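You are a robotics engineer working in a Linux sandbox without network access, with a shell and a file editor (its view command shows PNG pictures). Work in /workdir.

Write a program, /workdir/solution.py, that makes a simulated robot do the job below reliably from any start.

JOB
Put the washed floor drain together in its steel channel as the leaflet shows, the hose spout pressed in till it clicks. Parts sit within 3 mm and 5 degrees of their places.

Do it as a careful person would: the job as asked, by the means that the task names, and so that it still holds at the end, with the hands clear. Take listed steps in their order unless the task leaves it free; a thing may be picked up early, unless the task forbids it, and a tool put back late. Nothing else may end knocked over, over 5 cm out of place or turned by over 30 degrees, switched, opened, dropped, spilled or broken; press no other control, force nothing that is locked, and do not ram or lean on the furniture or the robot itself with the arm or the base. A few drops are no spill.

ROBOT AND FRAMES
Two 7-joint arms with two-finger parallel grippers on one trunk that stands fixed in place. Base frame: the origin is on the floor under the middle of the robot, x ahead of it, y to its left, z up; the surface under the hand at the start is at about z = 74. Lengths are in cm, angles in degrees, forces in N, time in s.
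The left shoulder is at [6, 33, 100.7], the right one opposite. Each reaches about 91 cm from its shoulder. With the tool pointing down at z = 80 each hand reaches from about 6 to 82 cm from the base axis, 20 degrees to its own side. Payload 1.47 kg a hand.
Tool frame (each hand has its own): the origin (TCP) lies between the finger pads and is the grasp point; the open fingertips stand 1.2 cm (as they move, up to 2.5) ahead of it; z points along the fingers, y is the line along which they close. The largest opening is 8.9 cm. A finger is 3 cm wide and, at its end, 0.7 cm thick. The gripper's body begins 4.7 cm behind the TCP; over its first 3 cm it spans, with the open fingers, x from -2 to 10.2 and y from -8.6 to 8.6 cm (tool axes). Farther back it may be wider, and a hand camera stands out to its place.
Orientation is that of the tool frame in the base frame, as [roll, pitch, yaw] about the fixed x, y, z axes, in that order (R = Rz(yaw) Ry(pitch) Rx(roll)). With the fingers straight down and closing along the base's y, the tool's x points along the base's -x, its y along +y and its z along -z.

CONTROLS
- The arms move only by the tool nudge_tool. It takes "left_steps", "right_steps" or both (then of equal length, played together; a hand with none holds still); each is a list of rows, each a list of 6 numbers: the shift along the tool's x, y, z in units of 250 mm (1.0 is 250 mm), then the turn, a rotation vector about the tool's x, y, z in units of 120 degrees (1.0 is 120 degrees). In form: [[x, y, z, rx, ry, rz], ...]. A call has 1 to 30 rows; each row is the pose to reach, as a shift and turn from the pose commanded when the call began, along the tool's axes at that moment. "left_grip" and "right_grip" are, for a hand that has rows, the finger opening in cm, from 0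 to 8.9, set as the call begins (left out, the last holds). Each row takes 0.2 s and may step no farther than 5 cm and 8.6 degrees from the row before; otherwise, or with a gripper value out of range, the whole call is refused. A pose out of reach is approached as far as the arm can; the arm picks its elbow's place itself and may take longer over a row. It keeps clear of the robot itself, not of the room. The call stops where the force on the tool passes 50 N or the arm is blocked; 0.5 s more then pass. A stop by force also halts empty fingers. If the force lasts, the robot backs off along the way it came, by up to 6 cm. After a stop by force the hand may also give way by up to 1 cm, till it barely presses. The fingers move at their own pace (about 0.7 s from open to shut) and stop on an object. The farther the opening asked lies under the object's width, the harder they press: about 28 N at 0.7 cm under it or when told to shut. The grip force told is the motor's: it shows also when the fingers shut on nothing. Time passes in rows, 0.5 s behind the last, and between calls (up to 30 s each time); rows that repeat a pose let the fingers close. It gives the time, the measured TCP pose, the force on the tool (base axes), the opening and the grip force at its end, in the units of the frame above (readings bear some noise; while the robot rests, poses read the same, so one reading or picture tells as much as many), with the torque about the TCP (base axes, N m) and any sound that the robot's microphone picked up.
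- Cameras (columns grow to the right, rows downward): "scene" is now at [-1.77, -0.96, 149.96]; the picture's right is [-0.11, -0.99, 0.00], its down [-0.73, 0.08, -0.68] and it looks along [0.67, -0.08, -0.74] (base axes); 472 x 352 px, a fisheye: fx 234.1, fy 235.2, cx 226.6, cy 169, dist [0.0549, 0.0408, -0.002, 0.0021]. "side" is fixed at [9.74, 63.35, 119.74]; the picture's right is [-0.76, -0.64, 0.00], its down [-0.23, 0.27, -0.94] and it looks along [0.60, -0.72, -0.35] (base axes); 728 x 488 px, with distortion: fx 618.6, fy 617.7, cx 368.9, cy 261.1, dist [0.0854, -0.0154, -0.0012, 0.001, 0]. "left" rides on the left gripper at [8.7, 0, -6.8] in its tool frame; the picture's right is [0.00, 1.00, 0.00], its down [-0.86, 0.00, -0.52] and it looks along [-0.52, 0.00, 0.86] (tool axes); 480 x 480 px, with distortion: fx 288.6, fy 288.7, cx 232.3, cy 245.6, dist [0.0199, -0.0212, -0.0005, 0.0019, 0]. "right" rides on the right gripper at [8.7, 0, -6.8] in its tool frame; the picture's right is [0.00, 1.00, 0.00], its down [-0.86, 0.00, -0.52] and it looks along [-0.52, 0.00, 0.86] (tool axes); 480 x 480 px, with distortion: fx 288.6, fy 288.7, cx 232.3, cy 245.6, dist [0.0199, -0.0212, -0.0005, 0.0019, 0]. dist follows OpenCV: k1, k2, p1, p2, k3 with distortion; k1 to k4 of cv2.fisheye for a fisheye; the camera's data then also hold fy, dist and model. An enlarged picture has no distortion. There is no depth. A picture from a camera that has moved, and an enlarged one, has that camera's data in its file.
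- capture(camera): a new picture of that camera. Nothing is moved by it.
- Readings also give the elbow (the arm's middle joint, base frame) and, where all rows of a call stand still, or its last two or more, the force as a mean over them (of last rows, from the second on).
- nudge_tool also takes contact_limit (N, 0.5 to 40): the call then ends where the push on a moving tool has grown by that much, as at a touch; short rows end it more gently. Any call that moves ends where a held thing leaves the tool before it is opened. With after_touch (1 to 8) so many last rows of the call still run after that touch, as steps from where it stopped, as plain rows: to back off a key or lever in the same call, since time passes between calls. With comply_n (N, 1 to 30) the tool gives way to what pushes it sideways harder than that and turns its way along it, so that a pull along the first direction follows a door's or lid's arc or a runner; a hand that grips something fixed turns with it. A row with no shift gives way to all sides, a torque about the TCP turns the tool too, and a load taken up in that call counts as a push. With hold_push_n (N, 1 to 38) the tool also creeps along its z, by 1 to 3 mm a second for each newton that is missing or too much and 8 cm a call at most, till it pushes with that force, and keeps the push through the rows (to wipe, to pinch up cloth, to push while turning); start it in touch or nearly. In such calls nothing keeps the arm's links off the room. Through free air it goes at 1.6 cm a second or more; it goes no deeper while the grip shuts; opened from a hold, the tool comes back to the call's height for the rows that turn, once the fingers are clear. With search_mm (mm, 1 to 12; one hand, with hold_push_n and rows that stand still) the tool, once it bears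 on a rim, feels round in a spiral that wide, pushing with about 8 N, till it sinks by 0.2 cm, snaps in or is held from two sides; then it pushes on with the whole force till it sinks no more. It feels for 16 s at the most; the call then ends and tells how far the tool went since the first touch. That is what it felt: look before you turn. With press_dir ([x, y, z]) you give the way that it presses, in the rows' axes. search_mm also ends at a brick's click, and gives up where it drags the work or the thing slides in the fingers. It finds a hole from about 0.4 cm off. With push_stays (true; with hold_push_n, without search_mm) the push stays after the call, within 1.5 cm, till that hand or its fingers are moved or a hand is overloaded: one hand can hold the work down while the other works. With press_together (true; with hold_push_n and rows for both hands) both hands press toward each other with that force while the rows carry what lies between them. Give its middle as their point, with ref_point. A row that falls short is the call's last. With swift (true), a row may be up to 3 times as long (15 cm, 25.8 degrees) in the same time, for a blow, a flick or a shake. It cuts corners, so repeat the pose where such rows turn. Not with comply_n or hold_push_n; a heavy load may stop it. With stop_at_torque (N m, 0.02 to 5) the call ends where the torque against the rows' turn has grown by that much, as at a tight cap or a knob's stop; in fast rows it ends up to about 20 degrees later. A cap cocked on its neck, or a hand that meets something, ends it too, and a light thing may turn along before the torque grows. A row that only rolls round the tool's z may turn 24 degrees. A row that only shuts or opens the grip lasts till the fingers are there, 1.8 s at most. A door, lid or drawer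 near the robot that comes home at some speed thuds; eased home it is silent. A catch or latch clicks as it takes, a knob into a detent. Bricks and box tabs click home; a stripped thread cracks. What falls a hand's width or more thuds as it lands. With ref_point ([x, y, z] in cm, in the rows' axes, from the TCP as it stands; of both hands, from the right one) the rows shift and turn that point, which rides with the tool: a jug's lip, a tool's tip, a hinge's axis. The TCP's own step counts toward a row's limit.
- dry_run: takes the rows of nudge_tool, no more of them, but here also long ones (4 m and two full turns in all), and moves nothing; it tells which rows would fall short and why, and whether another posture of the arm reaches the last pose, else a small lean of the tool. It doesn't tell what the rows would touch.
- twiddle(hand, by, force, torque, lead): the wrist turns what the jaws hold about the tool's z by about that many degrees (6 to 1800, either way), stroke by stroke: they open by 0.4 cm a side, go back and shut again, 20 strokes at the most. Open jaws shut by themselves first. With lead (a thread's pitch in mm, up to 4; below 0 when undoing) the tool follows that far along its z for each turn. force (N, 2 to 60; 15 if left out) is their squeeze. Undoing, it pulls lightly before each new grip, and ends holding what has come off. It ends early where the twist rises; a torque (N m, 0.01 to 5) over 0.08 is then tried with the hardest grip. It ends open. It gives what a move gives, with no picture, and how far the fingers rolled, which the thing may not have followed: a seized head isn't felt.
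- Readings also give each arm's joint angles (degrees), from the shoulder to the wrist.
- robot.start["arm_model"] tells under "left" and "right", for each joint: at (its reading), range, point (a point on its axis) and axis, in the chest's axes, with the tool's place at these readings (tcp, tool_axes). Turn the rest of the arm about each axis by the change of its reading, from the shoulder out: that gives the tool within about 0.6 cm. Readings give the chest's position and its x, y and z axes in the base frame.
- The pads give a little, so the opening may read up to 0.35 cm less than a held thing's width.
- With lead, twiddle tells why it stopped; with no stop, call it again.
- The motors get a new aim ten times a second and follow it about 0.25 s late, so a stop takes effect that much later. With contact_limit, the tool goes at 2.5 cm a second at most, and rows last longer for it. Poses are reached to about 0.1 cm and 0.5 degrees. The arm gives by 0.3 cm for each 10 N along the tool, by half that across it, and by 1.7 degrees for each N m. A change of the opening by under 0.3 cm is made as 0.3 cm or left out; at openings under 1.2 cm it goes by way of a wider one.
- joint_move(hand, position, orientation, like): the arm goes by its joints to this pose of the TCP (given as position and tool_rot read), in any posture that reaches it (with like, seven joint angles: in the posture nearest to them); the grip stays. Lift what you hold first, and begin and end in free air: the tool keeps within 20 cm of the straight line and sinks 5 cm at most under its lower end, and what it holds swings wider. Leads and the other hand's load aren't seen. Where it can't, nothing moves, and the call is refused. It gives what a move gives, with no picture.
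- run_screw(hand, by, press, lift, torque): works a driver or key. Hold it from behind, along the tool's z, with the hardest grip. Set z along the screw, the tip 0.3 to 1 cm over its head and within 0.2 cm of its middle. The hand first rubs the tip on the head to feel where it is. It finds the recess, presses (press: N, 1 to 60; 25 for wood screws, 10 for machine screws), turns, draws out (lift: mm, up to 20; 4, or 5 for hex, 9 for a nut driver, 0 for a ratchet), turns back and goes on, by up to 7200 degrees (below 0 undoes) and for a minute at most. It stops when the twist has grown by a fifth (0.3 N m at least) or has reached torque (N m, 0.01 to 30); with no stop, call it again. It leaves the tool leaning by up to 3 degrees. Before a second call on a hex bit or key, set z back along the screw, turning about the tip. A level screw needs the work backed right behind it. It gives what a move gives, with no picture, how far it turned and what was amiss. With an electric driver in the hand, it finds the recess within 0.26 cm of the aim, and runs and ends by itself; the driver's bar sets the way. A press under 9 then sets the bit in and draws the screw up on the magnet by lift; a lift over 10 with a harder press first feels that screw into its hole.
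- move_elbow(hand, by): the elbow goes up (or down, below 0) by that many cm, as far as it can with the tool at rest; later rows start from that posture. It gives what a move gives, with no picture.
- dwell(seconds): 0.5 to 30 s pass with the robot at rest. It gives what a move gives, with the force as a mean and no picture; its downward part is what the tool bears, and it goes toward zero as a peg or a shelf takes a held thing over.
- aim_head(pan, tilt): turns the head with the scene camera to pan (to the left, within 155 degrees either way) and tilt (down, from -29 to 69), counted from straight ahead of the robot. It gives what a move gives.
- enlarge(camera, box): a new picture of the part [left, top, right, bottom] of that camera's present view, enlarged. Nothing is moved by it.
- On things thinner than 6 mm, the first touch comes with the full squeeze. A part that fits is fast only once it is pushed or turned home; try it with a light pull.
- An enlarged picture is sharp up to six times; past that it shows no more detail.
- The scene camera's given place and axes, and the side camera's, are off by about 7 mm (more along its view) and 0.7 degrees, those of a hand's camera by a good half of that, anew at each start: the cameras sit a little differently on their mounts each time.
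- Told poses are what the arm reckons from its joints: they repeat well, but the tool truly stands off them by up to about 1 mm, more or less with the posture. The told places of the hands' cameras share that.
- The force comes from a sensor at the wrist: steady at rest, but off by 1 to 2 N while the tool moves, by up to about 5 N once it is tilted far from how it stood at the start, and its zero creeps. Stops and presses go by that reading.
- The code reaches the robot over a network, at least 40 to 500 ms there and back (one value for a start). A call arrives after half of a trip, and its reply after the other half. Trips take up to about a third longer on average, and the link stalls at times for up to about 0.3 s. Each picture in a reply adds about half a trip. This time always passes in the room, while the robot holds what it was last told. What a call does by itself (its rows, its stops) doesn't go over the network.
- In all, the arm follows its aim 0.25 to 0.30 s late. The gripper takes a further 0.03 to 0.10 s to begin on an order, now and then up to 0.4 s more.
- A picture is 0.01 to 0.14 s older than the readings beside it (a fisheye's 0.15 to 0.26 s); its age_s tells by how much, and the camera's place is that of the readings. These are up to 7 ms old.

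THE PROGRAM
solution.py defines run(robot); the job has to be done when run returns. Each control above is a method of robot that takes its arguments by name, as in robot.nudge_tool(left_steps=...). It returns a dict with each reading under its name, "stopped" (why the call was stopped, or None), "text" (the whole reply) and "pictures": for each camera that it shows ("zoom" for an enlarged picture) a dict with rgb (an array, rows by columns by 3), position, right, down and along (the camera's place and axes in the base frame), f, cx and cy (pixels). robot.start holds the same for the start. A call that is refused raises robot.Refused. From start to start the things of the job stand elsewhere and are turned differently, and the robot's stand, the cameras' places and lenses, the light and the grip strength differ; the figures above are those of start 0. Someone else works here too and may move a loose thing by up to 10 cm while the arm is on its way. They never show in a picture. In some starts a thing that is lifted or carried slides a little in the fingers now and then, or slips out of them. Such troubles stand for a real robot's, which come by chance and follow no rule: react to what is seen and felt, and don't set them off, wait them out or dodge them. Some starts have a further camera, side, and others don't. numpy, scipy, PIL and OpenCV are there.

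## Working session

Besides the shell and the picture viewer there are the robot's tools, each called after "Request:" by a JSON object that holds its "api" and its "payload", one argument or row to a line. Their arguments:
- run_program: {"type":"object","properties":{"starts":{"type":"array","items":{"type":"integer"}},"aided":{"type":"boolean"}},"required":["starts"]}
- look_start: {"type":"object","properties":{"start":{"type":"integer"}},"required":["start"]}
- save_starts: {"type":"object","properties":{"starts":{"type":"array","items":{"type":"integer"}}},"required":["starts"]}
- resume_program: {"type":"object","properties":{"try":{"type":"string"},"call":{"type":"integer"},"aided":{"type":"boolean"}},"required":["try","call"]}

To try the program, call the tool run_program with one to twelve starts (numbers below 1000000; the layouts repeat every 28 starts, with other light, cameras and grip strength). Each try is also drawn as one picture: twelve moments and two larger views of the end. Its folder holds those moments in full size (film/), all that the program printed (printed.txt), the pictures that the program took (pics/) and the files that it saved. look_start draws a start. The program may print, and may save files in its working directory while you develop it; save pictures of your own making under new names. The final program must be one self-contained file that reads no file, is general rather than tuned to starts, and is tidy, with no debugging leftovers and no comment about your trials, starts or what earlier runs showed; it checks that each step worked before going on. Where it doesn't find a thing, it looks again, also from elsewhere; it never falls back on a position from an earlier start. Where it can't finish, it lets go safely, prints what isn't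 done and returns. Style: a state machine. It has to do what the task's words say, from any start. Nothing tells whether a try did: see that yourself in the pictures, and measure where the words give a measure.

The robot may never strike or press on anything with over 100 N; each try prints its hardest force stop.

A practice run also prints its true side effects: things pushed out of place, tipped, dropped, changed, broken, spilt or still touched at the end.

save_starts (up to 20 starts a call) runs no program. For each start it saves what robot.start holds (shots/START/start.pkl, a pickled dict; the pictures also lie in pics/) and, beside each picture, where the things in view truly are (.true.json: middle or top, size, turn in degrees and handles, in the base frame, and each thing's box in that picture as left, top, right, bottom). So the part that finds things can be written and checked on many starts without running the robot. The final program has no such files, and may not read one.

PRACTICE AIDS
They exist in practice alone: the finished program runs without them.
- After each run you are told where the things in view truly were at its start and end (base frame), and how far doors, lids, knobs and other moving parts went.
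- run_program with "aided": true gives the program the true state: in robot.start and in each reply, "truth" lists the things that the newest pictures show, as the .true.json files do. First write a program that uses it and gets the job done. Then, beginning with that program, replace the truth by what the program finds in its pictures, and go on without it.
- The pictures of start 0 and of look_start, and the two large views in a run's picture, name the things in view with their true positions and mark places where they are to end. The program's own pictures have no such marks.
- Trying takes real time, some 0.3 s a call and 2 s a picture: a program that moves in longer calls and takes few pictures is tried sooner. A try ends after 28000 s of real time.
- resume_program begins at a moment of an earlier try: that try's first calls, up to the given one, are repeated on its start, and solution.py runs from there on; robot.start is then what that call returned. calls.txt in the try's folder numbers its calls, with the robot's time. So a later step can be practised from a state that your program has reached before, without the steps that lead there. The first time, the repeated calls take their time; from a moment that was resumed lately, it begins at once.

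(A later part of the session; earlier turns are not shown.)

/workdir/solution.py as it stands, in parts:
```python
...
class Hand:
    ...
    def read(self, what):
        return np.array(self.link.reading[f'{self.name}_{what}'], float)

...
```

Request:
{"api": "run_program", "payload": {
  "starts": [123,124,125,126,127,128,129,130,131,132,133,134]
}}

```text
start 123: the program ran to its end; ended at 916 s after 429 calls; force stops 0; side effects: none; picture: runs/073_start123/film.png
truly, at the start (base frame, cm): drain channel middle [58.6, 3.0, 79.3], turned -88.0 degrees; drain seal middle [52.9, 27.5, 75.2], turned 63.0 degrees; odour trap middle [61.8, 36.6, 76.7], turned 26.0 degrees; dip tube middle [73.5, 19.4, 76.4], turned 157.0 degrees; hair basket middle [76.9, -0.1, 75.4], turned 18.0 degrees; hair comb middle [45.0, -0.1, 75.1], turned -24.0 degrees; hair comb middle [52.2, -21.9, 75.1], turned 143.0 degrees; drain grate middle [80.1, -30.9, 75.0], turned -77.0 degrees; hose spout middle [58.9, -43.5, 75.8], turned -60.0 degrees
truly, at the end (base frame, cm): drain channel middle [58.7, 3.0, 79.3], turned -88.0 degrees; drain seal middle [58.7, 3.0, 79.0], turned 60.0 degrees; odour trap middle [58.7, 3.1, 78.4], turned 22.0 degrees; dip tube middle [58.7, 3.0, 79.5], turned 155.0 degrees; hair basket middle [58.7, 3.1, 82.5], turned 87.0 degrees; hair comb middle [58.4, 11.8, 82.6], turned 92.0 degrees; hair comb middle [59.1, -5.7, 82.6], turned 92.0 degrees; drain grate middle [58.7, 3.0, 85.0], turned -88.0 degrees; hose spout middle [58.7, 3.0, 87.7], turned -74.0 degrees
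The seal sits within 0.5 mm and 1.3 degrees of its place.
The odour trap sits within 1.0 mm and 1.2 degrees of its place.
The dip tube sits within 1.3 mm and 0.9 degrees of its place.
The hair basket sits within 1.0 mm and 0.5 degrees of its place.
The hair comb sits within 0.8 mm and 0.7 degrees of its place.
The hair comb sits within 0.8 mm and 0.8 degrees of its place.
The grate sits within 0.5 mm and 0.2 degrees of its place.
The hose spout sits within 0.4 mm and 0.2 degrees of its place.
The drain is put together, and the hose spout has clicked.

start 124: the program ran to its end; ended at 855 s after 423 calls; force stops 0; side effects: none; picture: runs/073_start124/film.png
truly, at the start (base frame, cm): drain channel middle [62.5, -4.7, 79.3], turned 152.0 degrees; drain seal middle [57.0, 16.8, 75.2], turned 0.0 degrees; odour trap middle [76.1, 15.1, 76.7], turned 48.0 degrees; dip tube middle [62.9, 34.2, 76.4], turned -172.0 degrees; hair basket middle [66.8, 12.8, 75.4], turned 78.0 degrees; hair comb middle [62.5, -47.2, 75.1], turned 16.0 degrees; hair comb middle [69.3, -24.3, 75.1], turned 21.0 degrees; drain grate middle [86.0, -44.7, 75.0], turned -69.0 degrees; hose spout middle [68.5, -37.6, 75.8], turned -176.0 degrees
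truly, at the end (base frame, cm): drain channel middle [62.5, -4.7, 79.3], turned 152.0 degrees; drain seal middle [62.6, -4.7, 78.9], turned -92.0 degrees; odour trap middle [62.5, -4.7, 78.3], turned 87.0 degrees; dip tube middle [62.6, -4.7, 79.4], turned -179.0 degrees; hair basket middle [62.7, -4.7, 82.4], turned 85.0 degrees; hair comb middle [54.8, -0.6, 82.6], turned 152.0 degrees; hair comb middle [70.3, -8.8, 82.6], turned 152.0 degrees; drain grate middle [62.6, -4.7, 85.0], turned -28.0 degrees; hose spout middle [62.6, -4.7, 87.7], turned -57.0 degrees
The seal sits within 0.7 mm and 0.1 degrees of its place.
The odour trap sits within 0.4 mm and 0.1 degrees of its place.
The dip tube sits within 0.5 mm and 0.1 degrees of its place.
The hair basket sits within 1.5 mm and 0.5 degrees of its place.
The hair comb sits within 0.8 mm and 0.5 degrees of its place.
The hair comb sits within 0.6 mm and 1.1 degrees of its place.
The grate sits within 0.6 mm and 0.2 degrees of its place.
The hose spout sits within 0.9 mm and 0.1 degrees of its place.
The drain is put together, and the hose spout has clicked.

start 125: the program ran to its end; ended at 831 s after 431 calls; force stops 0; side effects: none; picture: runs/073_start125/film.png
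truly, at the start (base frame, cm): drain channel middle [52.7, -2.9, 79.3], turned 142.0 degrees; drain seal middle [79.7, 1.7, 75.2], turned 137.0 degrees; odour trap middle [73.7, 14.3, 76.7], turned -47.0 degrees; dip tube middle [80.8, 29.4, 76.4], turned -48.0 degrees; hair basket middle [62.6, 16.8, 75.4], turned -22.0 degrees; hair comb middle [66.0, -24.0, 75.1], turned 171.0 degrees; hair comb middle [74.8, -39.8, 75.1], turned 176.0 degrees; drain grate middle [88.3, -36.5, 75.0], turned -81.0 degrees; hose spout middle [69.2, -37.1, 75.8], turned -58.0 degrees
truly, at the end (base frame, cm): drain channel middle [52.7, -2.9, 79.3], turned 142.0 degrees; drain seal middle [52.8, -3.0, 78.9], turned 86.0 degrees; odour trap middle [52.7, -3.0, 78.3], turned -20.0 degrees; dip tube middle [52.7, -2.9, 79.4], turned -40.0 degrees; hair basket middle [52.7, -2.9, 82.4], turned -26.0 degrees; hair comb middle [59.7, -8.3, 82.6], turned 142.0 degrees; hair comb middle [45.8, 2.5, 82.6], turned -38.0 degrees; drain grate middle [52.8, -2.9, 85.0], turned -38.0 degrees; hose spout middle [52.8, -2.9, 87.7], turned -68.0 degrees
The seal sits within 0.7 mm and 0.2 degrees of its place.
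The odour trap sits within 0.5 mm and 0.3 degrees of its place.
The dip tube sits within 1.0 mm and 0.2 degrees of its place.
The hair basket sits within 0.4 mm and 0.6 degrees of its place.
The hair comb sits within 0.4 mm and 0.8 degrees of its place.
The hair comb sits within 0.9 mm and 0.8 degrees of its place.
The grate sits within 0.6 mm and 0.3 degrees of its place.
The hose spout sits within 0.5 mm and 0.1 degrees of its place.
The drain is put together, and the hose spout has clicked.

start 126: the program ran to its end; ended at 1036 s after 440 calls; force stops 0; side effects: none; picture: runs/073_start126/film.png
truly, at the start (base frame, cm): drain channel middle [63.2, 13.3, 79.3], turned -180.0 degrees; drain seal middle [41.3, 18.1, 75.2], turned 18.0 degrees; odour trap middle [73.7, 38.2, 76.7], turned -75.0 degrees; dip tube middle [73.3, 48.1, 76.4], turned -105.0 degrees; hair basket middle [67.6, 26.5, 75.4], turned -95.0 degrees; hair comb middle [57.7, -3.7, 75.1], turned 71.0 degrees; hair comb middle [73.3, -0.4, 75.1], turned -93.0 degrees; drain grate middle [85.0, -23.9, 75.0], turned 111.0 degrees; hose spout middle [66.7, -32.7, 75.8], turned -58.0 degrees
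truly, at the end (base frame, cm): drain channel middle [63.2, 13.2, 79.3], turned -180.0 degrees; drain seal middle [63.3, 13.2, 78.9], turned 52.0 degrees; odour trap middle [63.3, 13.2, 78.3], turned -107.0 degrees; dip tube middle [63.3, 13.2, 79.4], turned -114.0 degrees; hair basket middle [63.4, 13.2, 82.4], turned -96.0 degrees; hair comb middle [72.0, 13.2, 82.6], turned 0.0 degrees; hair comb middle [54.4, 13.1, 82.6], turned 0.0 degrees; drain grate middle [63.2, 13.3, 85.0], turned -180.0 degrees; hose spout middle [63.2, 13.3, 87.7], turned -81.0 degrees
The seal sits within 0.4 mm and 0.4 degrees of its place.
The odour trap sits within 0.4 mm and 0.4 degrees of its place.
The dip tube sits within 0.4 mm and 0.4 degrees of its place.
The hair basket sits within 1.4 mm and 0.5 degrees of its place.
PICK: the hair comb has slipped out of the fingers
The hair comb sits within 1.4 mm and 1.4 degrees of its place.
The hair comb sits within 1.1 mm and 1.7 degrees of its place.
The grate sits within 0.7 mm and 0.2 degrees of its place.
The hose spout sits within 0.7 mm and 0.2 degrees of its place.
The drain is put together, and the hose spout has clicked.

start 127: the program ran to its end; ended at 911 s after 457 calls; force stops 0; side effects: none; picture: runs/073_start127/film.png
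truly, at the start (base frame, cm): drain channel middle [43.6, -1.0, 79.3], turned 26.0 degrees; drain seal middle [59.2, 45.6, 75.2], turned -145.0 degrees; odour trap middle [52.0, 34.3, 76.7], turned -45.0 degrees; dip tube middle [67.7, 3.0, 76.4], turned 137.0 degrees; hair basket middle [65.9, 27.2, 75.4], turned 35.0 degrees; hair comb middle [44.8, -18.9, 75.1], turned -83.0 degrees; hair comb middle [44.1, -28.0, 75.1], turned -121.0 degrees; drain grate middle [70.7, -18.9, 75.0], turned -73.0 degrees; hose spout middle [53.2, -43.0, 75.8], turned -146.0 degrees
truly, at the end (base frame, cm): drain channel middle [43.6, -1.0, 79.3], turned 26.0 degrees; drain seal middle [43.7, -1.1, 78.9], turned 157.0 degrees; odour trap middle [43.6, -1.1, 78.3], turned -59.0 degrees; dip tube middle [43.6, -1.1, 79.4], turned 143.0 degrees; hair basket middle [43.7, -1.0, 82.4], turned 25.0 degrees; hair comb middle [35.7, -4.9, 82.6], turned -154.0 degrees; hair comb middle [51.5, 2.8, 82.6], turned -154.0 degrees; drain grate middle [43.7, -1.0, 85.0], turned 26.0 degrees; hose spout middle [43.7, -1.0, 87.7], turned -49.0 degrees
The seal sits within 0.9 mm and 0.7 degrees of its place.
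The odour trap sits within 0.9 mm and 0.7 degrees of its place.
The dip tube sits within 1.0 mm and 0.7 degrees of its place.
The hair basket sits within 0.5 mm and 0.5 degrees of its place.
The hair comb sits within 0.9 mm and 0.4 degrees of its place.
The hair comb sits within 0.5 mm and 0.5 degrees of its place.
The grate sits within 0.3 mm and 0.4 degrees of its place.
The hose spout sits within 0.7 mm and 0.2 degrees of its place.
The drain is put together, and the hose spout has clicked.

start 128: the program ran to its end; ended at 920 s after 437 calls; force stops 0; side effects: none; picture: runs/073_start128/film.png
truly, at the start (base frame, cm): drain channel middle [64.8, 8.2, 79.3], turned -91.0 degrees; drain seal middle [41.6, 10.4, 75.2], turned -109.0 degrees; odour trap middle [74.5, 49.3, 76.7], turned 120.0 degrees; dip tube middle [62.8, 36.6, 76.4], turned -112.0 degrees; hair basket middle [81.2, 12.0, 75.4], turned -62.0 degrees; hair comb middle [51.6, 0.3, 75.1], turned -110.0 degrees; hair comb middle [62.0, -41.3, 75.1], turned -94.0 degrees; drain grate middle [80.1, -12.0, 75.0], turned -83.0 degrees; hose spout middle [59.9, -23.1, 75.8], turned 21.0 degrees
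truly, at the end (base frame, cm): drain channel middle [62.8, 8.3, 79.3], turned -91.0 degrees; drain seal middle [62.8, 8.2, 78.9], turned -84.0 degrees; odour trap middle [62.8, 8.2, 78.3], turned 114.0 degrees; dip tube middle [62.9, 8.2, 79.4], turned -113.0 degrees; hair basket middle [62.9, 8.2, 82.4], turned -64.0 degrees; hair comb middle [63.0, 17.0, 82.6], turned -91.0 degrees; hair comb middle [62.6, -0.6, 82.6], turned -91.0 degrees; drain grate middle [62.8, 8.2, 85.0], turned -91.0 degrees; hose spout middle [62.8, 8.2, 87.7], turned -84.0 degrees
The seal sits within 0.7 mm and 0.3 degrees of its place.
The odour trap sits within 0.7 mm and 0.3 degrees of its place.
The dip tube sits within 0.8 mm and 0.4 degrees of its place.
PICK: the hair basket is not where it was
MAKE_ROOM: the left hand was held up
The hair basket sits within 1.0 mm and 0.5 degrees of its place.
The hair comb sits within 1.8 mm and 0.5 degrees of its place.
The hair comb sits within 0.3 mm and 0.7 degrees of its place.
The grate sits within 1.1 mm and 0.2 degrees of its place.
The hose spout sits within 0.9 mm and 0.3 degrees of its place.
The drain is put together, and the hose spout has clicked.

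start 129: the program ran to its end; ended at 805 s after 422 calls; force stops 0; side effects: none; picture: runs/073_start129/film.png
truly, at the start (base frame, cm): drain channel middle [56.6, 0.0, 79.3], turned -177.0 degrees; drain seal middle [60.4, 32.7, 75.2], turned -26.0 degrees; odour trap middle [69.6, 28.3, 76.7], turned -153.0 degrees; dip tube middle [63.6, 18.3, 76.4], turned 71.0 degrees; hair basket middle [75.7, 11.8, 75.4], turned 62.0 degrees; hair comb middle [48.9, -13.3, 75.1], turned -62.0 degrees; hair comb middle [47.4, -42.9, 75.1], turned 5.0 degrees; drain grate middle [76.6, -37.9, 75.0], turned -90.0 degrees; hose spout middle [61.4, -29.1, 75.8], turned -155.0 degrees
truly, at the end (base frame, cm): drain channel middle [56.6, 0.0, 79.3], turned -177.0 degrees; drain seal middle [56.7, -0.1, 78.9], turned -94.0 degrees; odour trap middle [56.6, -0.1, 78.3], turned 168.0 degrees; dip tube middle [56.7, -0.1, 79.4], turned 77.0 degrees; hair basket middle [56.7, -0.1, 82.4], turned 52.0 degrees; hair comb middle [47.8, -0.4, 82.6], turned -177.0 degrees; hair comb middle [65.4, 0.4, 82.6], turned 3.0 degrees; drain grate middle [56.7, 0.0, 85.0], turned 3.0 degrees; hose spout middle [56.7, 0.0, 87.7], turned -70.0 degrees
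PICK: the seal is not where it was
The seal sits within 0.7 mm and 0.2 degrees of its place.
The odour trap sits within 0.7 mm and 0.4 degrees of its place.
The dip tube sits within 0.9 mm and 0.2 degrees of its place.
The hair basket sits within 1.4 mm and 0.3 degrees of its place.
The hair comb sits within 0.7 mm and 0.9 degrees of its place.
The hair comb sits within 0.4 mm and 0.6 degrees of its place.
The grate sits within 0.9 mm and 0.3 degrees of its place.
The hose spout sits within 0.3 mm and 0.1 degrees of its place.
The drain is put together, and the hose spout has clicked.

start 130: the program ran to its end; ended at 976 s after 465 calls; force stops 0; side effects: none; picture: runs/073_start130/film.png
truly, at the start (base frame, cm): drain channel middle [50.2, -2.0, 79.3], turned 167.0 degrees; drain seal middle [70.6, 25.0, 75.2], turned -164.0 degrees; odour trap middle [65.8, 38.5, 76.7], turned 174.0 degrees; dip tube middle [55.4, 25.2, 76.4], turned -22.0 degrees; hair basket middle [53.8, 42.8, 75.4], turned 173.0 degrees; hair comb middle [69.9, 8.9, 75.1], turned 1.0 degrees; hair comb middle [54.5, -15.7, 75.1], turned -83.0 degrees; drain grate middle [75.1, -18.3, 75.0], turned -94.0 degrees; hose spout middle [42.4, -23.5, 75.8], turned 123.0 degrees
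truly, at the end (base frame, cm): drain channel middle [50.2, -2.0, 79.3], turned 167.0 degrees; drain seal middle [50.2, -2.1, 78.9], turned 129.0 degrees; odour trap middle [50.2, -2.0, 78.4], turned -160.0 degrees; dip tube middle [50.2, -2.1, 79.4], turned -19.0 degrees; hair basket middle [50.2, -2.1, 82.5], turned 172.0 degrees; hair comb middle [41.6, -0.1, 82.6], turned -13.0 degrees; hair comb middle [58.8, -4.1, 82.6], turned 167.0 degrees; drain grate middle [50.2, -2.0, 85.0], turned -13.0 degrees; hose spout middle [50.2, -2.0, 87.7], turned 77.0 degrees
The seal sits within 0.5 mm and 0.6 degrees of its place.
The odour trap sits within 0.5 mm and 0.5 degrees of its place.
The dip tube sits within 0.7 mm and 0.5 degrees of its place.
The hair basket sits within 0.5 mm and 0.7 degrees of its place.
The hair comb sits within 0.6 mm and 0.3 degrees of its place.
The hair comb sits within 0.9 mm and 0.8 degrees of its place.
The grate sits within 0.3 mm and 0.4 degrees of its place.
The hose spout sits within 0.5 mm and 0.1 degrees of its place.
The drain is put together, and the hose spout has clicked.

start 131: the program ran to its end; ended at 1125 s after 546 calls; force stops 0; side effects: none; picture: runs/073_start131/film.png
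truly, at the start (base frame, cm): drain channel middle [66.5, -10.3, 79.3], turned 122.0 degrees; drain seal middle [89.0, 8.9, 75.2], turned -95.0 degrees; odour trap middle [53.1, 34.4, 76.7], turned -66.0 degrees; dip tube middle [73.0, 10.1, 76.4], turned -79.0 degrees; hair basket middle [70.4, 23.2, 75.4], turned 112.0 degrees; hair comb middle [67.1, -32.5, 75.1], turned 71.0 degrees; hair comb middle [59.2, -48.0, 75.1], turned 32.0 degrees; drain grate middle [90.2, -44.2, 75.0], turned -151.0 degrees; hose spout middle [69.5, -44.7, 75.8], turned -34.0 degrees
truly, at the end (base frame, cm): drain channel middle [66.5, -10.3, 79.3], turned 122.0 degrees; drain seal middle [66.5, -10.3, 78.9], turned -34.0 degrees; odour trap middle [66.6, -10.3, 78.3], turned -148.0 degrees; dip tube middle [66.6, -10.3, 79.4], turned -88.0 degrees; hair basket middle [66.6, -10.4, 82.4], turned 63.0 degrees; hair comb middle [61.8, -2.9, 82.6], turned 122.0 degrees; hair comb middle [71.1, -17.8, 82.6], turned 122.0 degrees; drain grate middle [66.6, -10.3, 85.0], turned -58.0 degrees; hose spout middle [66.6, -10.3, 87.7], turned -70.0 degrees
The seal sits within 0.8 mm and 0.4 degrees of its place.
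The odour trap sits within 1.2 mm and 0.6 degrees of its place.
The dip tube sits within 1.0 mm and 0.5 degrees of its place.
The hair basket sits within 0.9 mm and 0.7 degrees of its place.
The hair comb sits within 0.6 mm and 0.3 degrees of its place.
The hair comb sits within 1.1 mm and 0.2 degrees of its place.
SEAT: the grate has slipped out of the fingers
The grate sits within 1.1 mm and 0.4 degrees of its place.
HAND_OVER: the hose spout has slipped out of the fingers
The hose spout sits within 0.3 mm and 0.2 degrees of its place.
The drain is put together, and the hose spout has clicked.

start 132: the program ran to its end; ended at 818 s after 407 calls; force stops 0; side effects: none; picture: runs/073_start132/film.png
truly, at the start (base frame, cm): drain channel middle [50.6, -1.3, 79.3], turned -159.0 degrees; drain seal middle [66.4, 14.5, 75.2], turned 174.0 degrees; odour trap middle [84.6, 30.5, 76.7], turned -173.0 degrees; dip tube middle [78.1, 22.1, 76.4], turned 143.0 degrees; hair basket middle [49.7, 14.7, 75.4], turned 108.0 degrees; hair comb middle [76.1, -43.3, 75.1], turned 113.0 degrees; hair comb middle [59.7, -40.1, 75.1], turned 71.0 degrees; drain grate middle [75.3, -24.1, 75.0], turned 87.0 degrees; hose spout middle [62.3, -33.2, 75.8], turned -113.0 degrees
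truly, at the end (base frame, cm): drain channel middle [44.7, 1.7, 79.3], turned -160.0 degrees; drain seal middle [44.7, 1.7, 78.9], turned 92.0 degrees; odour trap middle [44.7, 1.7, 78.4], turned 98.0 degrees; dip tube middle [44.7, 1.8, 79.4], turned 176.0 degrees; hair basket middle [44.7, 1.8, 82.5], turned 105.0 degrees; hair comb middle [36.3, -1.2, 82.6], turned -161.0 degrees; hair comb middle [53.0, 4.6, 82.6], turned 20.0 degrees; drain grate middle [44.7, 1.7, 85.0], turned -160.0 degrees; hose spout middle [44.7, 1.7, 87.7], turned -71.0 degrees
SEAT: the channel is not where it was
The seal sits within 0.4 mm and 0.6 degrees of its place.
The odour trap sits within 0.6 mm and 0.9 degrees of its place.
The dip tube sits within 1.1 mm and 0.7 degrees of its place.
The hair basket sits within 1.3 mm and 0.4 degrees of its place.
The hair comb sits within 0.8 mm and 0.7 degrees of its place.
The hair comb sits within 1.0 mm and 0.6 degrees of its place.
The grate sits within 0.6 mm and 0.1 degrees of its place.
The hose spout sits within 0.3 mm and 0.2 degrees of its place.
The drain is put together, and the hose spout has clicked.

start 133: the program ran to its end; ended at 980 s after 466 calls; force stops 0; side effects: none; picture: runs/073_start133/film.png
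truly, at the start (base frame, cm): drain channel middle [48.5, -9.6, 79.3], turned -122.0 degrees; drain seal middle [69.4, 5.1, 75.2], turned -17.0 degrees; odour trap middle [44.7, 20.8, 76.7], turned 149.0 degrees; dip tube middle [60.6, 17.4, 76.4], turned -17.0 degrees; hair basket middle [75.5, 35.4, 75.4], turned -1.0 degrees; hair comb middle [53.7, -28.5, 75.1], turned 95.0 degrees; hair comb middle [69.4, -7.6, 75.1], turned 47.0 degrees; drain grate middle [82.4, -31.3, 75.0], turned -2.0 degrees; hose spout middle [59.9, -44.5, 75.8], turned 160.0 degrees
truly, at the end (base frame, cm): drain channel middle [48.6, -9.6, 79.3], turned -122.0 degrees; drain seal middle [48.6, -9.6, 78.9], turned -53.0 degrees; odour trap middle [48.6, -9.6, 78.4], turned -157.0 degrees; dip tube middle [48.6, -9.6, 79.4], turned -21.0 degrees; hair basket middle [48.6, -9.6, 82.5], turned -9.0 degrees; hair comb middle [53.2, -2.1, 82.6], turned 59.0 degrees; hair comb middle [43.9, -17.0, 82.6], turned 58.0 degrees; drain grate middle [48.6, -9.6, 85.0], turned 58.0 degrees; hose spout middle [48.6, -9.6, 87.7], turned -61.0 degrees
The seal sits within 0.6 mm and 0.4 degrees of its place.
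PICK: the odour trap is not where it was
The odour trap sits within 0.6 mm and 1.2 degrees of its place.
The dip tube sits within 1.0 mm and 0.2 degrees of its place.
The hair basket sits within 0.9 mm and 0.3 degrees of its place.
The hair comb sits within 1.9 mm and 1.6 degrees of its place.
The hair comb sits within 0.7 mm and 0.4 degrees of its place.
The grate sits within 1.7 mm and 0.5 degrees of its place.
The hose spout sits within 0.3 mm and 0.1 degrees of its place.
The drain is put together, and the hose spout has clicked.

start 134: the program ran to its end; ended at 903 s after 415 calls; force stops 0; side effects: none; picture: runs/073_start134/film.png
truly, at the start (base frame, cm): drain channel middle [61.1, 10.8, 79.3], turned 4.0 degrees; drain seal middle [61.0, 25.4, 75.2], turned 45.0 degrees; odour trap middle [62.4, 40.4, 76.7], turned -18.0 degrees; dip tube middle [52.2, 40.9, 76.4], turned -33.0 degrees; hair basket middle [78.2, 27.7, 75.4], turned -110.0 degrees; hair comb middle [59.6, -12.7, 75.1], turned 45.0 degrees; hair comb middle [48.5, -37.9, 75.1], turned -4.0 degrees; drain grate middle [80.5, -30.8, 75.0], turned 21.0 degrees; hose spout middle [55.3, -26.1, 75.8], turned 175.0 degrees
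truly, at the end (base frame, cm): drain channel middle [61.1, 10.8, 79.3], turned 4.0 degrees; drain seal middle [61.2, 10.8, 78.9], turned -2.0 degrees; odour trap middle [61.2, 10.8, 78.3], turned 8.0 degrees; dip tube middle [61.2, 10.8, 79.4], turned -38.0 degrees; hair basket middle [61.2, 10.8, 82.4], turned -112.0 degrees; hair comb middle [52.3, 10.2, 82.6], turned -175.0 degrees; hair comb middle [69.9, 11.5, 82.6], turned 4.0 degrees; drain grate middle [61.2, 10.8, 85.0], turned 5.0 degrees; hose spout middle [61.2, 10.8, 87.7], turned -55.0 degrees
The seal sits within 0.7 mm and 0.4 degrees of its place.
The odour trap sits within 0.4 mm and 0.4 degrees of its place.
The dip tube sits within 0.3 mm and 0.2 degrees of its place.
The hair basket sits within 0.8 mm and 0.1 degrees of its place.
The hair comb sits within 1.0 mm and 1.0 degrees of its place.
The hair comb sits within 0.8 mm and 0.8 degrees of its place.
The grate sits within 0.5 mm and 0.4 degrees of its place.
The hose spout sits within 0.6 mm and 0.2 degrees of its place.
The drain is put together, and the hose spout has clicked.
```

```bash
cd /workdir && cmp solution.py dev/final_v5.py && echo same && wc -l solution.py && python -c "import ast;ast.parse(open('solution.py').read());print('ok')" && grep -nE "open\(|imwrite|pickle|truth|np\.load|\.save\(" solution.py | head; ls runs | tail -15; ls runs/073_start128; cat runs/073_start128/printed.txt
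```

```text
same
2255 solution.py
ok
072_start120
072_start121
072_start122
073_start123
073_start124
073_start125
073_start126
073_start127
073_start128
073_start129
073_start130
073_start131
073_start132
073_start133
073_start134
calls.txt
film
film.png
pics
printed.txt
solution.py
The seal sits within 0.7 mm and 0.3 degrees of its place.
The odour trap sits within 0.7 mm and 0.3 degrees of its place.
The dip tube sits within 0.8 mm and 0.4 degrees of its place.
PICK: the hair basket is not where it was
MAKE_ROOM: the left hand was held up
The hair basket sits within 1.0 mm and 0.5 degrees of its place.
The hair comb sits within 1.8 mm and 0.5 degrees of its place.
The hair comb sits within 0.3 mm and 0.7 degrees of its place.
The grate sits within 1.1 mm and 0.2 degrees of its place.
The hose spout sits within 0.9 mm and 0.3 degrees of its place.
The drain is put together, and the hose spout has clicked.
```

View /workdir/runs/073_start128/film.png

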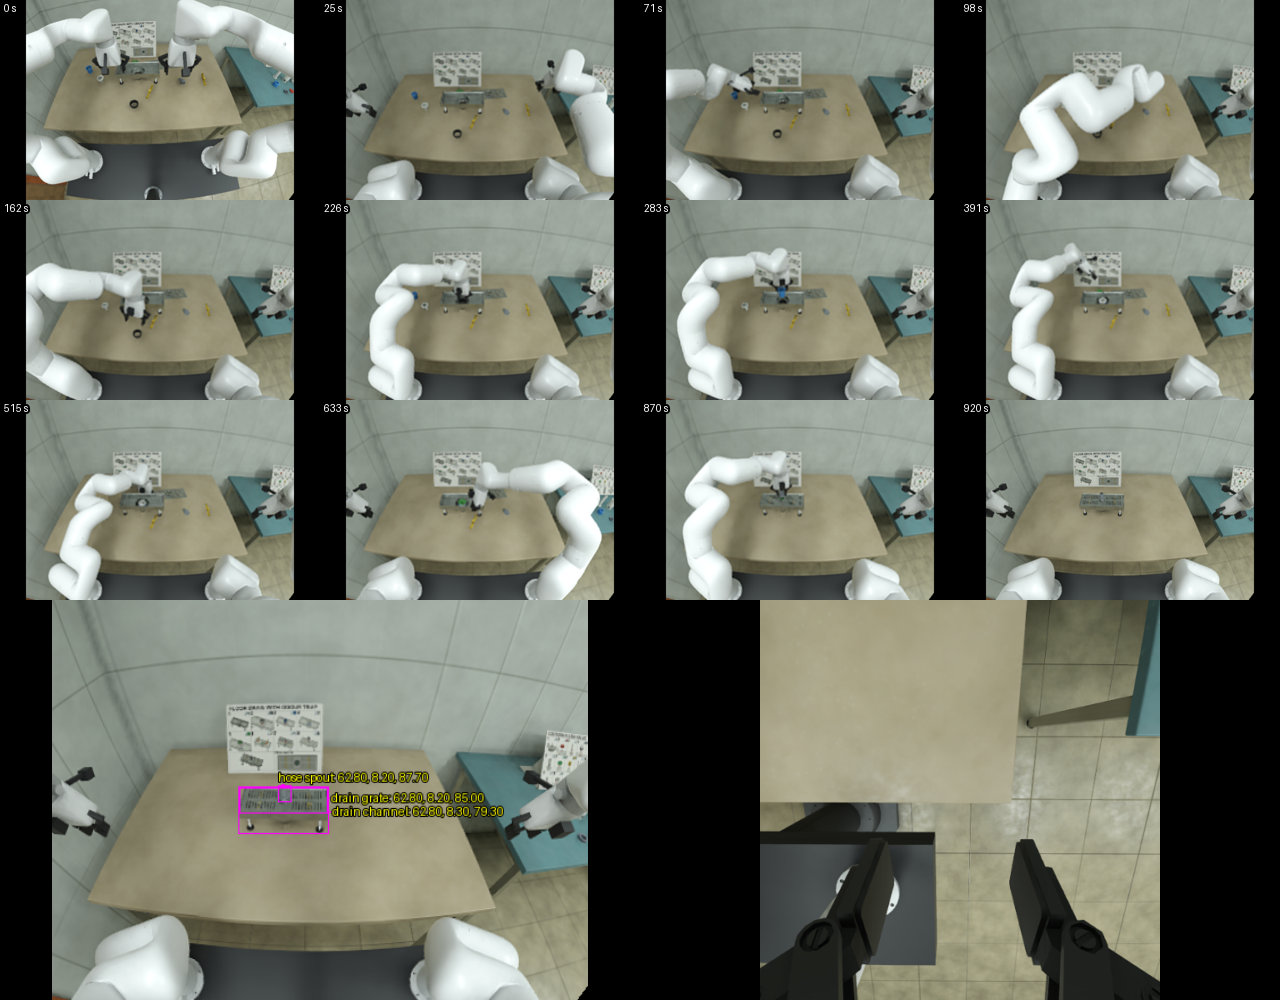

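```bash
cd /workdir && wc -l runs/073_start128/calls.txt && cut -c1-220 runs/073_start128/calls.txt | awk 'NR>=95 && NR<=175'; grep -n "held up" solution.py; grep -n "def make_room" -A70 solution.py
```

```text
437 runs/073_start128/calls.txt
95 216.5 s enlarge
96 220.3 s nudge_tool
97 222.6 s nudge_tool
98 222.7 s enlarge
99 226.4 s nudge_tool
100 231.5 s nudge_tool
101 233.2 s nudge_tool
102 234.5 s nudge_tool
103 236.2 s nudge_tool
104 237.3 s nudge_tool
105 237.4 s enlarge
106 239.9 s nudge_tool
107 242.2 s nudge_tool
108 242.3 s enlarge
109 245.8 s nudge_tool
110 247.8 s nudge_tool
111 247.9 s enlarge
112 251.1 s nudge_tool
113 252.4 s move_elbow
114 254.6 s nudge_tool
115 254.8 s enlarge
116 261.2 s nudge_tool
117 261.3 s enlarge
118 266.1 s nudge_tool
119 266.2 s enlarge
120 269.0 s nudge_tool
121 269.1 s enlarge
122 270.3 s nudge_tool
123 272.2 s nudge_tool
124 274.0 s nudge_tool
125 276.1 s nudge_tool
126 276.3 s enlarge
127 280.1 s nudge_tool
128 283.0 s nudge_tool
129 283.1 s enlarge
130 283.5 s enlarge
131 288.2 s nudge_tool
132 288.4 s enlarge
133 290.4 s nudge_tool
134 297.1 s nudge_tool
135 298.9 s nudge_tool
136 300.2 s nudge_tool
137 300.3 s enlarge
138 302.9 s nudge_tool
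139 304.6 s nudge_tool
140 304.7 s enlarge
141 307.6 s nudge_tool
142 310.1 s nudge_tool
143 311.2 s move_elbow
144 311.3 s enlarge
145 315.6 s nudge_tool
146 315.8 s enlarge
147 318.8 s nudge_tool
148 321.1 s nudge_tool
149 321.1 s enlarge
150 326.1 s nudge_tool
151 326.2 s enlarge
152 331.0 s nudge_tool
153 331.1 s enlarge
154 333.9 s nudge_tool
155 334.0 s enlarge
156 335.2 s nudge_tool
157 337.1 s nudge_tool
158 339.0 s nudge_tool
159 341.1 s nudge_tool
160 341.1 s enlarge
161 344.4 s nudge_tool
162 346.7 s nudge_tool
163 346.8 s enlarge
164 347.2 s enlarge
165 351.6 s nudge_tool
166 351.7 s enlarge
167 353.6 s nudge_tool
168 359.5 s nudge_tool
169 361.2 s nudge_tool
170 362.5 s nudge_tool
171 362.6 s enlarge
172 364.8 s nudge_tool
173 366.2 s nudge_tool
174 366.3 s enlarge
175 369.0 s nudge_tool
1236:        raise Trouble(f'the {self.name} hand was held up')
2002:    def make_room(self):
2003-        """Pushes the channel off a part that lies too close to it to be taken."""
2004-        self.shove()
2005-        return State.FIND
2006-
2007-    def draw_near(self):
2008-        """Draws a part toward the robot when it lies too far off to be taken."""
2009-        part, start, way, opening = self.part, self.move.target, self.move.route, self.move.grip.width
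2010-        hand = self.reach_down(shift(0, 0, 0.5 * (part is self.grate)) @ start, HEADROOM + 1.8, opening)
2011-        if part is not self.grate:
2012-            hand.set_fingers(2 * part.shape.half[0] - 1)
2013-            hand.feel(way @ hand.pose, 8, 0.4)
2014-            hand.set_fingers(opening)
2015-        elif hand.feel(shift(0, 0, -1.6) @ start, 6, 0.15):
2016-            raise Trouble('the grate is not where it was')
2017-        else:
2018-            down = (-UP @ hand.pose[:3, :3]).tolist()
2019-            hand.play([hand.pose] * 3 + line(hand.pose, way @ hand.pose, 0.4, 2), hold_push_n=10, press_dir=down)
2020-        part.pose = way @ part.pose
2021-        hand.rise(4)
2022-        return State.FIND
2023-
2024-    def topple(self):
2025-        """Pushes a part over when it lies so that it cannot be gripped."""
2026-        start, way = self.move.target, self.move.route
2027-        self.effort.picks.append(start)
2028-        hand = self.reach_down(start, HEADROOM, SPREAD)
2029-        hand.feel(way @ start, 6, 0.25)
2030-        self.part.pose = shift(way[:3, 3] / 4) @ self.part.pose
2031-        hand.rise(4)
2032-        return State.FIND
2033-
2034-    def pick(self):
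2035-        part, grip, hand, effort = self.part, self.move.grip, self.use(self.move.hand), self.effort
2036-        planned, relative, top = part.pose, inv(part.pose) @ self.move.target, self.move.route[-1]
2037-        aside = top[:3, 3] * (1, 1, 0)
2038-        hand.travel(top @ self.move.target, self.scene(), grip.opening)
2039-        for stop in (aside if aside.any() else 3 * UP, 0 * UP, None):
2040-            view = hand.look(part.middle, part.shape.radius + 1.5)
2041-            part.pose, support = fit(part.shape, part.pose, [view], self.others(part), ON_TABLE)
2042-            if support < SUPPORTED - 0.06 or (apart(part.pose, planned) > (0.8, 8)).any():
2043-                part.pose = planned
2044-                effort.picks.append(self.move.target)
2045-                raise Lost(f'the {part.kind.name} is not where it was')
2046-            if stop is not None and not hand.feel(shift(stop) @ part.pose @ relative, 6, 0.5 if stop.any() else 0.3):
2047-                effort.picks.append(self.move.target)
2048-                raise Trouble('the fingers met something')
2049-        hand.trim(part.pose @ relative)
2050-        effort.picks.append(self.move.target)
2051-        effort.clicks, effort.troubles_in_hand, effort.presses = self.link.clicks, 0, 0
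2052-        part.pose = part.swivelled(grip.swivel)
2053-        hand.take(part, grip)
2054-        for way in [aside + 0.3 * UP] * int(aside.any()) + [2 * UP]:
2055-            goal = shift(way) @ hand.pose
2056-            if not any(hand.feel(goal, 12, 0.4) for _ in range(3)):     # a wedged part comes free by and by
2057-                hand.release(grip.opening)
2058-                raise Trouble(f'the {part.kind.name} is caught')
2059-        hand.rise(top[2, 3] - 2)
2060-        return State.INSPECT
2061-
2062-    def inspect(self):
2063-        """Looks at the part in the fingers and decides how it goes on from there."""
2064-        hand, part = self.hand, self.part
2065-        self.measure_load(hand, [hand.look(part.middle, part.shape.radius + 1.5)])
2066-        self.move = self.plan_seat(hand, hand.grip)
2067-        if np.isinf(self.move.cost):
2068-            self.move = self.plan_regrip(hand, hand.grip, self.seating_grips(hand.other))
2069-        if np.isinf(self.move.cost):
2070-            raise Trouble(f'there is no way on with the {part.kind.name}')
2071-        return self.move.state
2072-
```

```bash
cd /workdir && for s in 123 124 125 126 127 128 129 130 131 132 133 134; do echo "== $s"; cmp solution.py runs/073_start$s/solution.py; grep -v "sits within" runs/073_start$s/printed.txt; done; ls runs/073_start128/pics | head -200 | tr '\n' ' '
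```

```text
== 123
The drain is put together, and the hose spout has clicked.
== 124
The drain is put together, and the hose spout has clicked.
== 125
The drain is put together, and the hose spout has clicked.
== 126
PICK: the hair comb has slipped out of the fingers
The drain is put together, and the hose spout has clicked.
== 127
The drain is put together, and the hose spout has clicked.
== 128
PICK: the hair basket is not where it was
MAKE_ROOM: the left hand was held up
The drain is put together, and the hose spout has clicked.
== 129
PICK: the seal is not where it was
The drain is put together, and the hose spout has clicked.
== 130
The drain is put together, and the hose spout has clicked.
== 131
SEAT: the grate has slipped out of the fingers
HAND_OVER: the hose spout has slipped out of the fingers
The drain is put together, and the hose spout has clicked.
== 132
SEAT: the channel is not where it was
The drain is put together, and the hose spout has clicked.
== 133
PICK: the odour trap is not where it was
The drain is put together, and the hose spout has clicked.
== 134
The drain is put together, and the hose spout has clicked.
000_left.json 000_left.png 000_right.json 000_right.png 000_scene.json 000_scene.png 000_side.json 000_side.png 007_zoom.json 007_zoom.png 013_zoom.json 013_zoom.png 023_zoom.json 023_zoom.png 026_zoom.json 026_zoom.png 030_zoom.json 030_zoom.png 032_zoom.json 032_zoom.png 035_zoom.json 035_zoom.png 041_zoom.json 041_zoom.png 048_zoom.json 048_zoom.png 052_zoom.json 052_zoom.png 056_zoom.json 056_zoom.png 061_zoom.json 061_zoom.png 065_zoom.json 065_zoom.png 070_zoom.json 070_zoom.png 075_zoom.json 075_zoom.png 080_zoom.json 080_zoom.png 084_zoom.json 084_zoom.png 088_zoom.json 088_zoom.png 090_zoom.json 090_zoom.png 093_zoom.json 093_zoom.png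 097_zoom.json 097_zoom.png 100_zoom.json 100_zoom.png 101_zoom.json 101_zoom.png 103_zoom.json 103_zoom.png 111_zoom.json 111_zoom.png 114_zoom.json 114_zoom.png 118_zoom.json 118_zoom.png 121_zoom.json 121_zoom.png 129_zoom.json 129_zoom.png 133_zoom.json 133_zoom.png 136_zoom.json 136_zoom.png 141_zoom.json 141_zoom.png 143_zoom.json 143_zoom.png 145_zoom.json 145_zoom.png 148_zoom.json 148_zoom.png 153_zoom.json 153_zoom.png 156_zoom.json 156_zoom.png 157_zoom.json 157_zoom.png 160_zoom.json 160_zoom.png 166_zoom.json 166_zoom.png 169_zoom.json 169_zoom.png 173_zoom.json 173_zoom.png 176_zoom.json 176_zoom.png 179_zoom.json 179_zoom.png 181_zoom.json 181_zoom.png 183_zoom.json 183_zoom.png 186_zoom.json 186_zoom.png 191_zoom.json 191_zoom.png 194_zoom.json 194_zoom.png 195_zoom.json 195_zoom.png 198_zoom.json 198_zoom.png 203_zoom.json 203_zoom.png 206_zoom.json 206_zoom.png 211_zoom.json 211_zoom.png 213_zoom.json 213_zoom.png 218_zoom.json 218_zoom.png 222_zoom.json 222_zoom.png 224_zoom.json 224_zoom.png 227_zoom.json 227_zoom.png 230_zoom.json 230_zoom.png 234_zoom.json 234_zoom.png 236_zoom.json 236_zoom.png 239_zoom.json 239_zoom.png 248_zoom.json 248_zoom.png 251_zoom.json 251_zoom.png 256_zoom.json 256_zoom.png 259_zoom.json 259_zoom.png 262_zoom.json 262_zoom.png 264_zoom.json 264_zoom.png 267_zoom.json 267_zoom.png 271_zoom.json 271_zoom.png 273_zoom.json 273_zoom.png 274_zoom.json 274_zoom.png 276_zoom.json 276_zoom.png 281_zoom.json 281_zoom.png 285_zoom.json 285_zoom.png 288_zoom.json 288_zoom.png 294_zoom.json 294_zoom.png 297_zoom.json 297_zoom.png 299_zoom.json 299_zoom.png 302_zoom.json 302_zoom.png 304_zoom.json 304_zoom.png 308_zoom.json 308_zoom.png 311_zoom.json 311_zoom.png 312_zoom.json 312_zoom.png 314_zoom.json 314_zoom.png 318_zoom.json 318_zoom.png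 321_zoom.json 321_zoom.png 326_zoom.json 326_zoom.png 329_zoom.json 329_zoom.png 332_zoom.json 332_zoom.png 335_zoom.json 335_zoom.png 340_zoom.json 340_zoom.png 342_zoom.json 342_zoom.png 344_zoom.json 344_zoom.png 346_zoom.json 346_zoom.png 
```

```bash
cd /workdir && sed -n 1195,1240p solution.py; grep -n "def shove" -A40 solution.py; awk 'NR>=176 && NR<=235' runs/073_start128/calls.txt | tr '\n' ';'
```

```text
            start = self.pose
            rows = [np.r_[put(inv(start), T[:3, 3]) / 25, rotation_vector(start, T) / 120].tolist() for T in chunk]
            reply = self.link.call('nudge_tool', **{f'{self.name}_steps': rows}, **options)
            options.pop(f'{self.name}_grip', None)
            self.mind_loads()
            if reply['stopped'] or (apart(self.pose, chunk[-1]) > (1, 4)).any():
                return False
        return True

    def set_fingers(self, opening):
        self.play([self.pose] * 4, opening)

    def take(self, part, grip):
        self.set_fingers(grip.width - 1)
        if not -0.55 < self.width - grip.width < 0.35:
            raise Trouble(f'the fingers closed to {self.width:.1f} cm on the {part.kind.name}')
        self.load, self.grip = part, replace(grip, pose=inv(part.pose) @ self.pose)

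    def release(self, opening):
        self.load = None
        self.set_fingers(opening)

    def back_off(self, scene):
        """Gets clear of whatever it was near to, and unwinds an arm that has twisted out of its usual posture."""
        if not self.load and self.read('grip_force') > 2.5:
            self.set_fingers(self.width + LOOSENING)
        if gap(self.bulk, self.other.bulk) < 4 and not self.load:
            self.move(self.pose @ shift(0, 0, -STANDOFF))
        self.lift(scene)
        q, cost = self.arm.solve(shift(0, 0, 9) @ self.pose[None])
        if np.isfinite(cost[0]) and np.abs(q[0] - self.posture).max() > 70 and gap(self.bulk, self.other.bulk) > 15:
            self.rise(9)
            self.swing(self.pose)

    def move(self, goal):
        """Goes straight to goal through free air; coming off a push, that takes a second go."""
        for _ in range(2):
            if self.play(line(self.pose, goal, 2, 4) + [goal]):
                return
            if self.link.reading['stopped']:
                break
        raise Trouble(f'the {self.name} hand was held up')

    def feel(self, goal, force, step):
        """Goes straight toward goal until the force has grown by so much; tells whether it got there."""
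        return self.play(line(self.pose, goal, step, 2), contact_limit=force)
1696:    def shove(self):
1697-        """Pushes the channel along as planned, and finds it again."""
1698-        start = self.move.target
1699-        hand = self.reach_down(start, 6, WIDEST)
1700-        self.shoved += unit(self.move.route[:3, 3]) * SHOVE
1701-        hand.feel(self.move.route @ start, 30, 0.25)
1702-        hand.move(start)
1703-        self.locate_drain(hand)
1704-
1705-    # ---- planning
1706-
1707-    def plan_seat(self, hand, grip):
1708-        if not grip.final:
1709-            return Move()
1710-        kind, seats = self.part.kind, self.free_seats
1711-        scene = replace(self.scene(self.part), slack=GRIP_ERROR if hand.load else 0)
1712-        places = self.channel.pose @ shift(0, 0, kind.entry - OVERRUN) @ seats
1713-        detour = [apart(hand.pose, place @ grip.pose) @ (0.01, 0.004) * bool(hand.load) for place in places]
1714-        refused = [sum(2 * (apart(seat, T) < (1, 20)).sum() for T in self.effort.refusing_seats) for seat in seats]
1715-        climb = scene.climb(kind.shape, places[0])
1716-        cost, i = plan_release(hand.arm, grip, places, scene, climb, np.add(detour, refused))
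1717-        return Move(cost, State.SEAT, hand, grip, None if i is None else seats[i])
1718-
1719-    def seating_grips(self, hand):
1720-        """A few different grips with which this hand could seat the part."""
1721-        grips = [grip for grip in self.part.kind.grips if not grip.swivel]
1722-        return distinct(grips, 4, lambda grip: np.isfinite(self.plan_seat(hand, grip).cost))
1723-
1724-    def plan_hand_over(self, hand, grip, takes):
1725-        kind, scene, moves = self.part.kind, self.scene(self.part), []
1726-        for take in takes:
1727-            cost, place, taken = plan_handover(hand.arm, grip, hand.other.arm, take, kind, scene)
1728-            if place is not None:
1729-                moves.append(Move(3 + cost + taken.cost, State.HAND_OVER, hand, taken, place))
1730-        return cheapest(moves)
1731-
1732-    def plan_put_down(self, hand, grip):
1733-        """The best way to lay the held part on a free spot: upright, else as it can rest, else to tip over."""
1734-        kind, scene, moves = self.part.kind, self.scene(self.part), []
1735-        spots = np.array([(x, y, self.table + 2) for x, y in product(range(36, 69, 4), range(-40, 41, 4))], float)
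1736-        room = Scene(-np.inf, scene.things).room(dots(spots, kind.shape.radius), 7)
176 371.5 s nudge_tool;177 372.9 s move_elbow;178 373.0 s enlarge;179 376.8 s nudge_tool;180 376.9 s enlarge;181 381.0 s nudge_tool;182 382.1 s move_elbow;183 384.9 s nudge_tool;184 386.2 s move_elbow;185 386.4 s enlarge;186 391.3 s nudge_tool;187 393.4 s nudge_tool;188 393.5 s enlarge;189 398.3 s nudge_tool;190 398.4 s enlarge;191 400.4 s nudge_tool;192 403.4 s nudge_tool;193 403.5 s enlarge;194 407.6 s nudge_tool;195 409.9 s nudge_tool;196 410.0 s enlarge;197 415.3 s nudge_tool;198 417.8 s nudge_tool;199 417.9 s enlarge;200 421.5 s nudge_tool;201 421.6 s enlarge;202 425.2 s nudge_tool;203 427.7 s nudge_tool;204 427.8 s enlarge;205 459.7 s nudge_tool;206 463.6 s nudge_tool;207 468.5 s nudge_tool;208 469.9 s nudge_tool;209 471.6 s nudge_tool;210 474.1 s nudge_tool;211 476.4 s nudge_tool;212 476.5 s enlarge;213 480.5 s nudge_tool;214 482.7 s nudge_tool;215 482.8 s enlarge;216 487.6 s nudge_tool;217 488.8 s move_elbow;218 491.5 s nudge_tool;219 491.6 s enlarge;220 495.3 s nudge_tool;221 497.8 s nudge_tool;222 497.9 s enlarge;223 504.6 s nudge_tool;224 506.9 s nudge_tool;225 507.0 s enlarge;226 511.8 s nudge_tool;227 511.9 s enlarge;228 514.7 s nudge_tool;229 514.8 s enlarge;230 516.8 s nudge_tool;231 518.8 s nudge_tool;232 520.9 s nudge_tool;233 521.0 s enlarge;234 524.2 s nudge_tool;235 524.3 s enlarge;
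```

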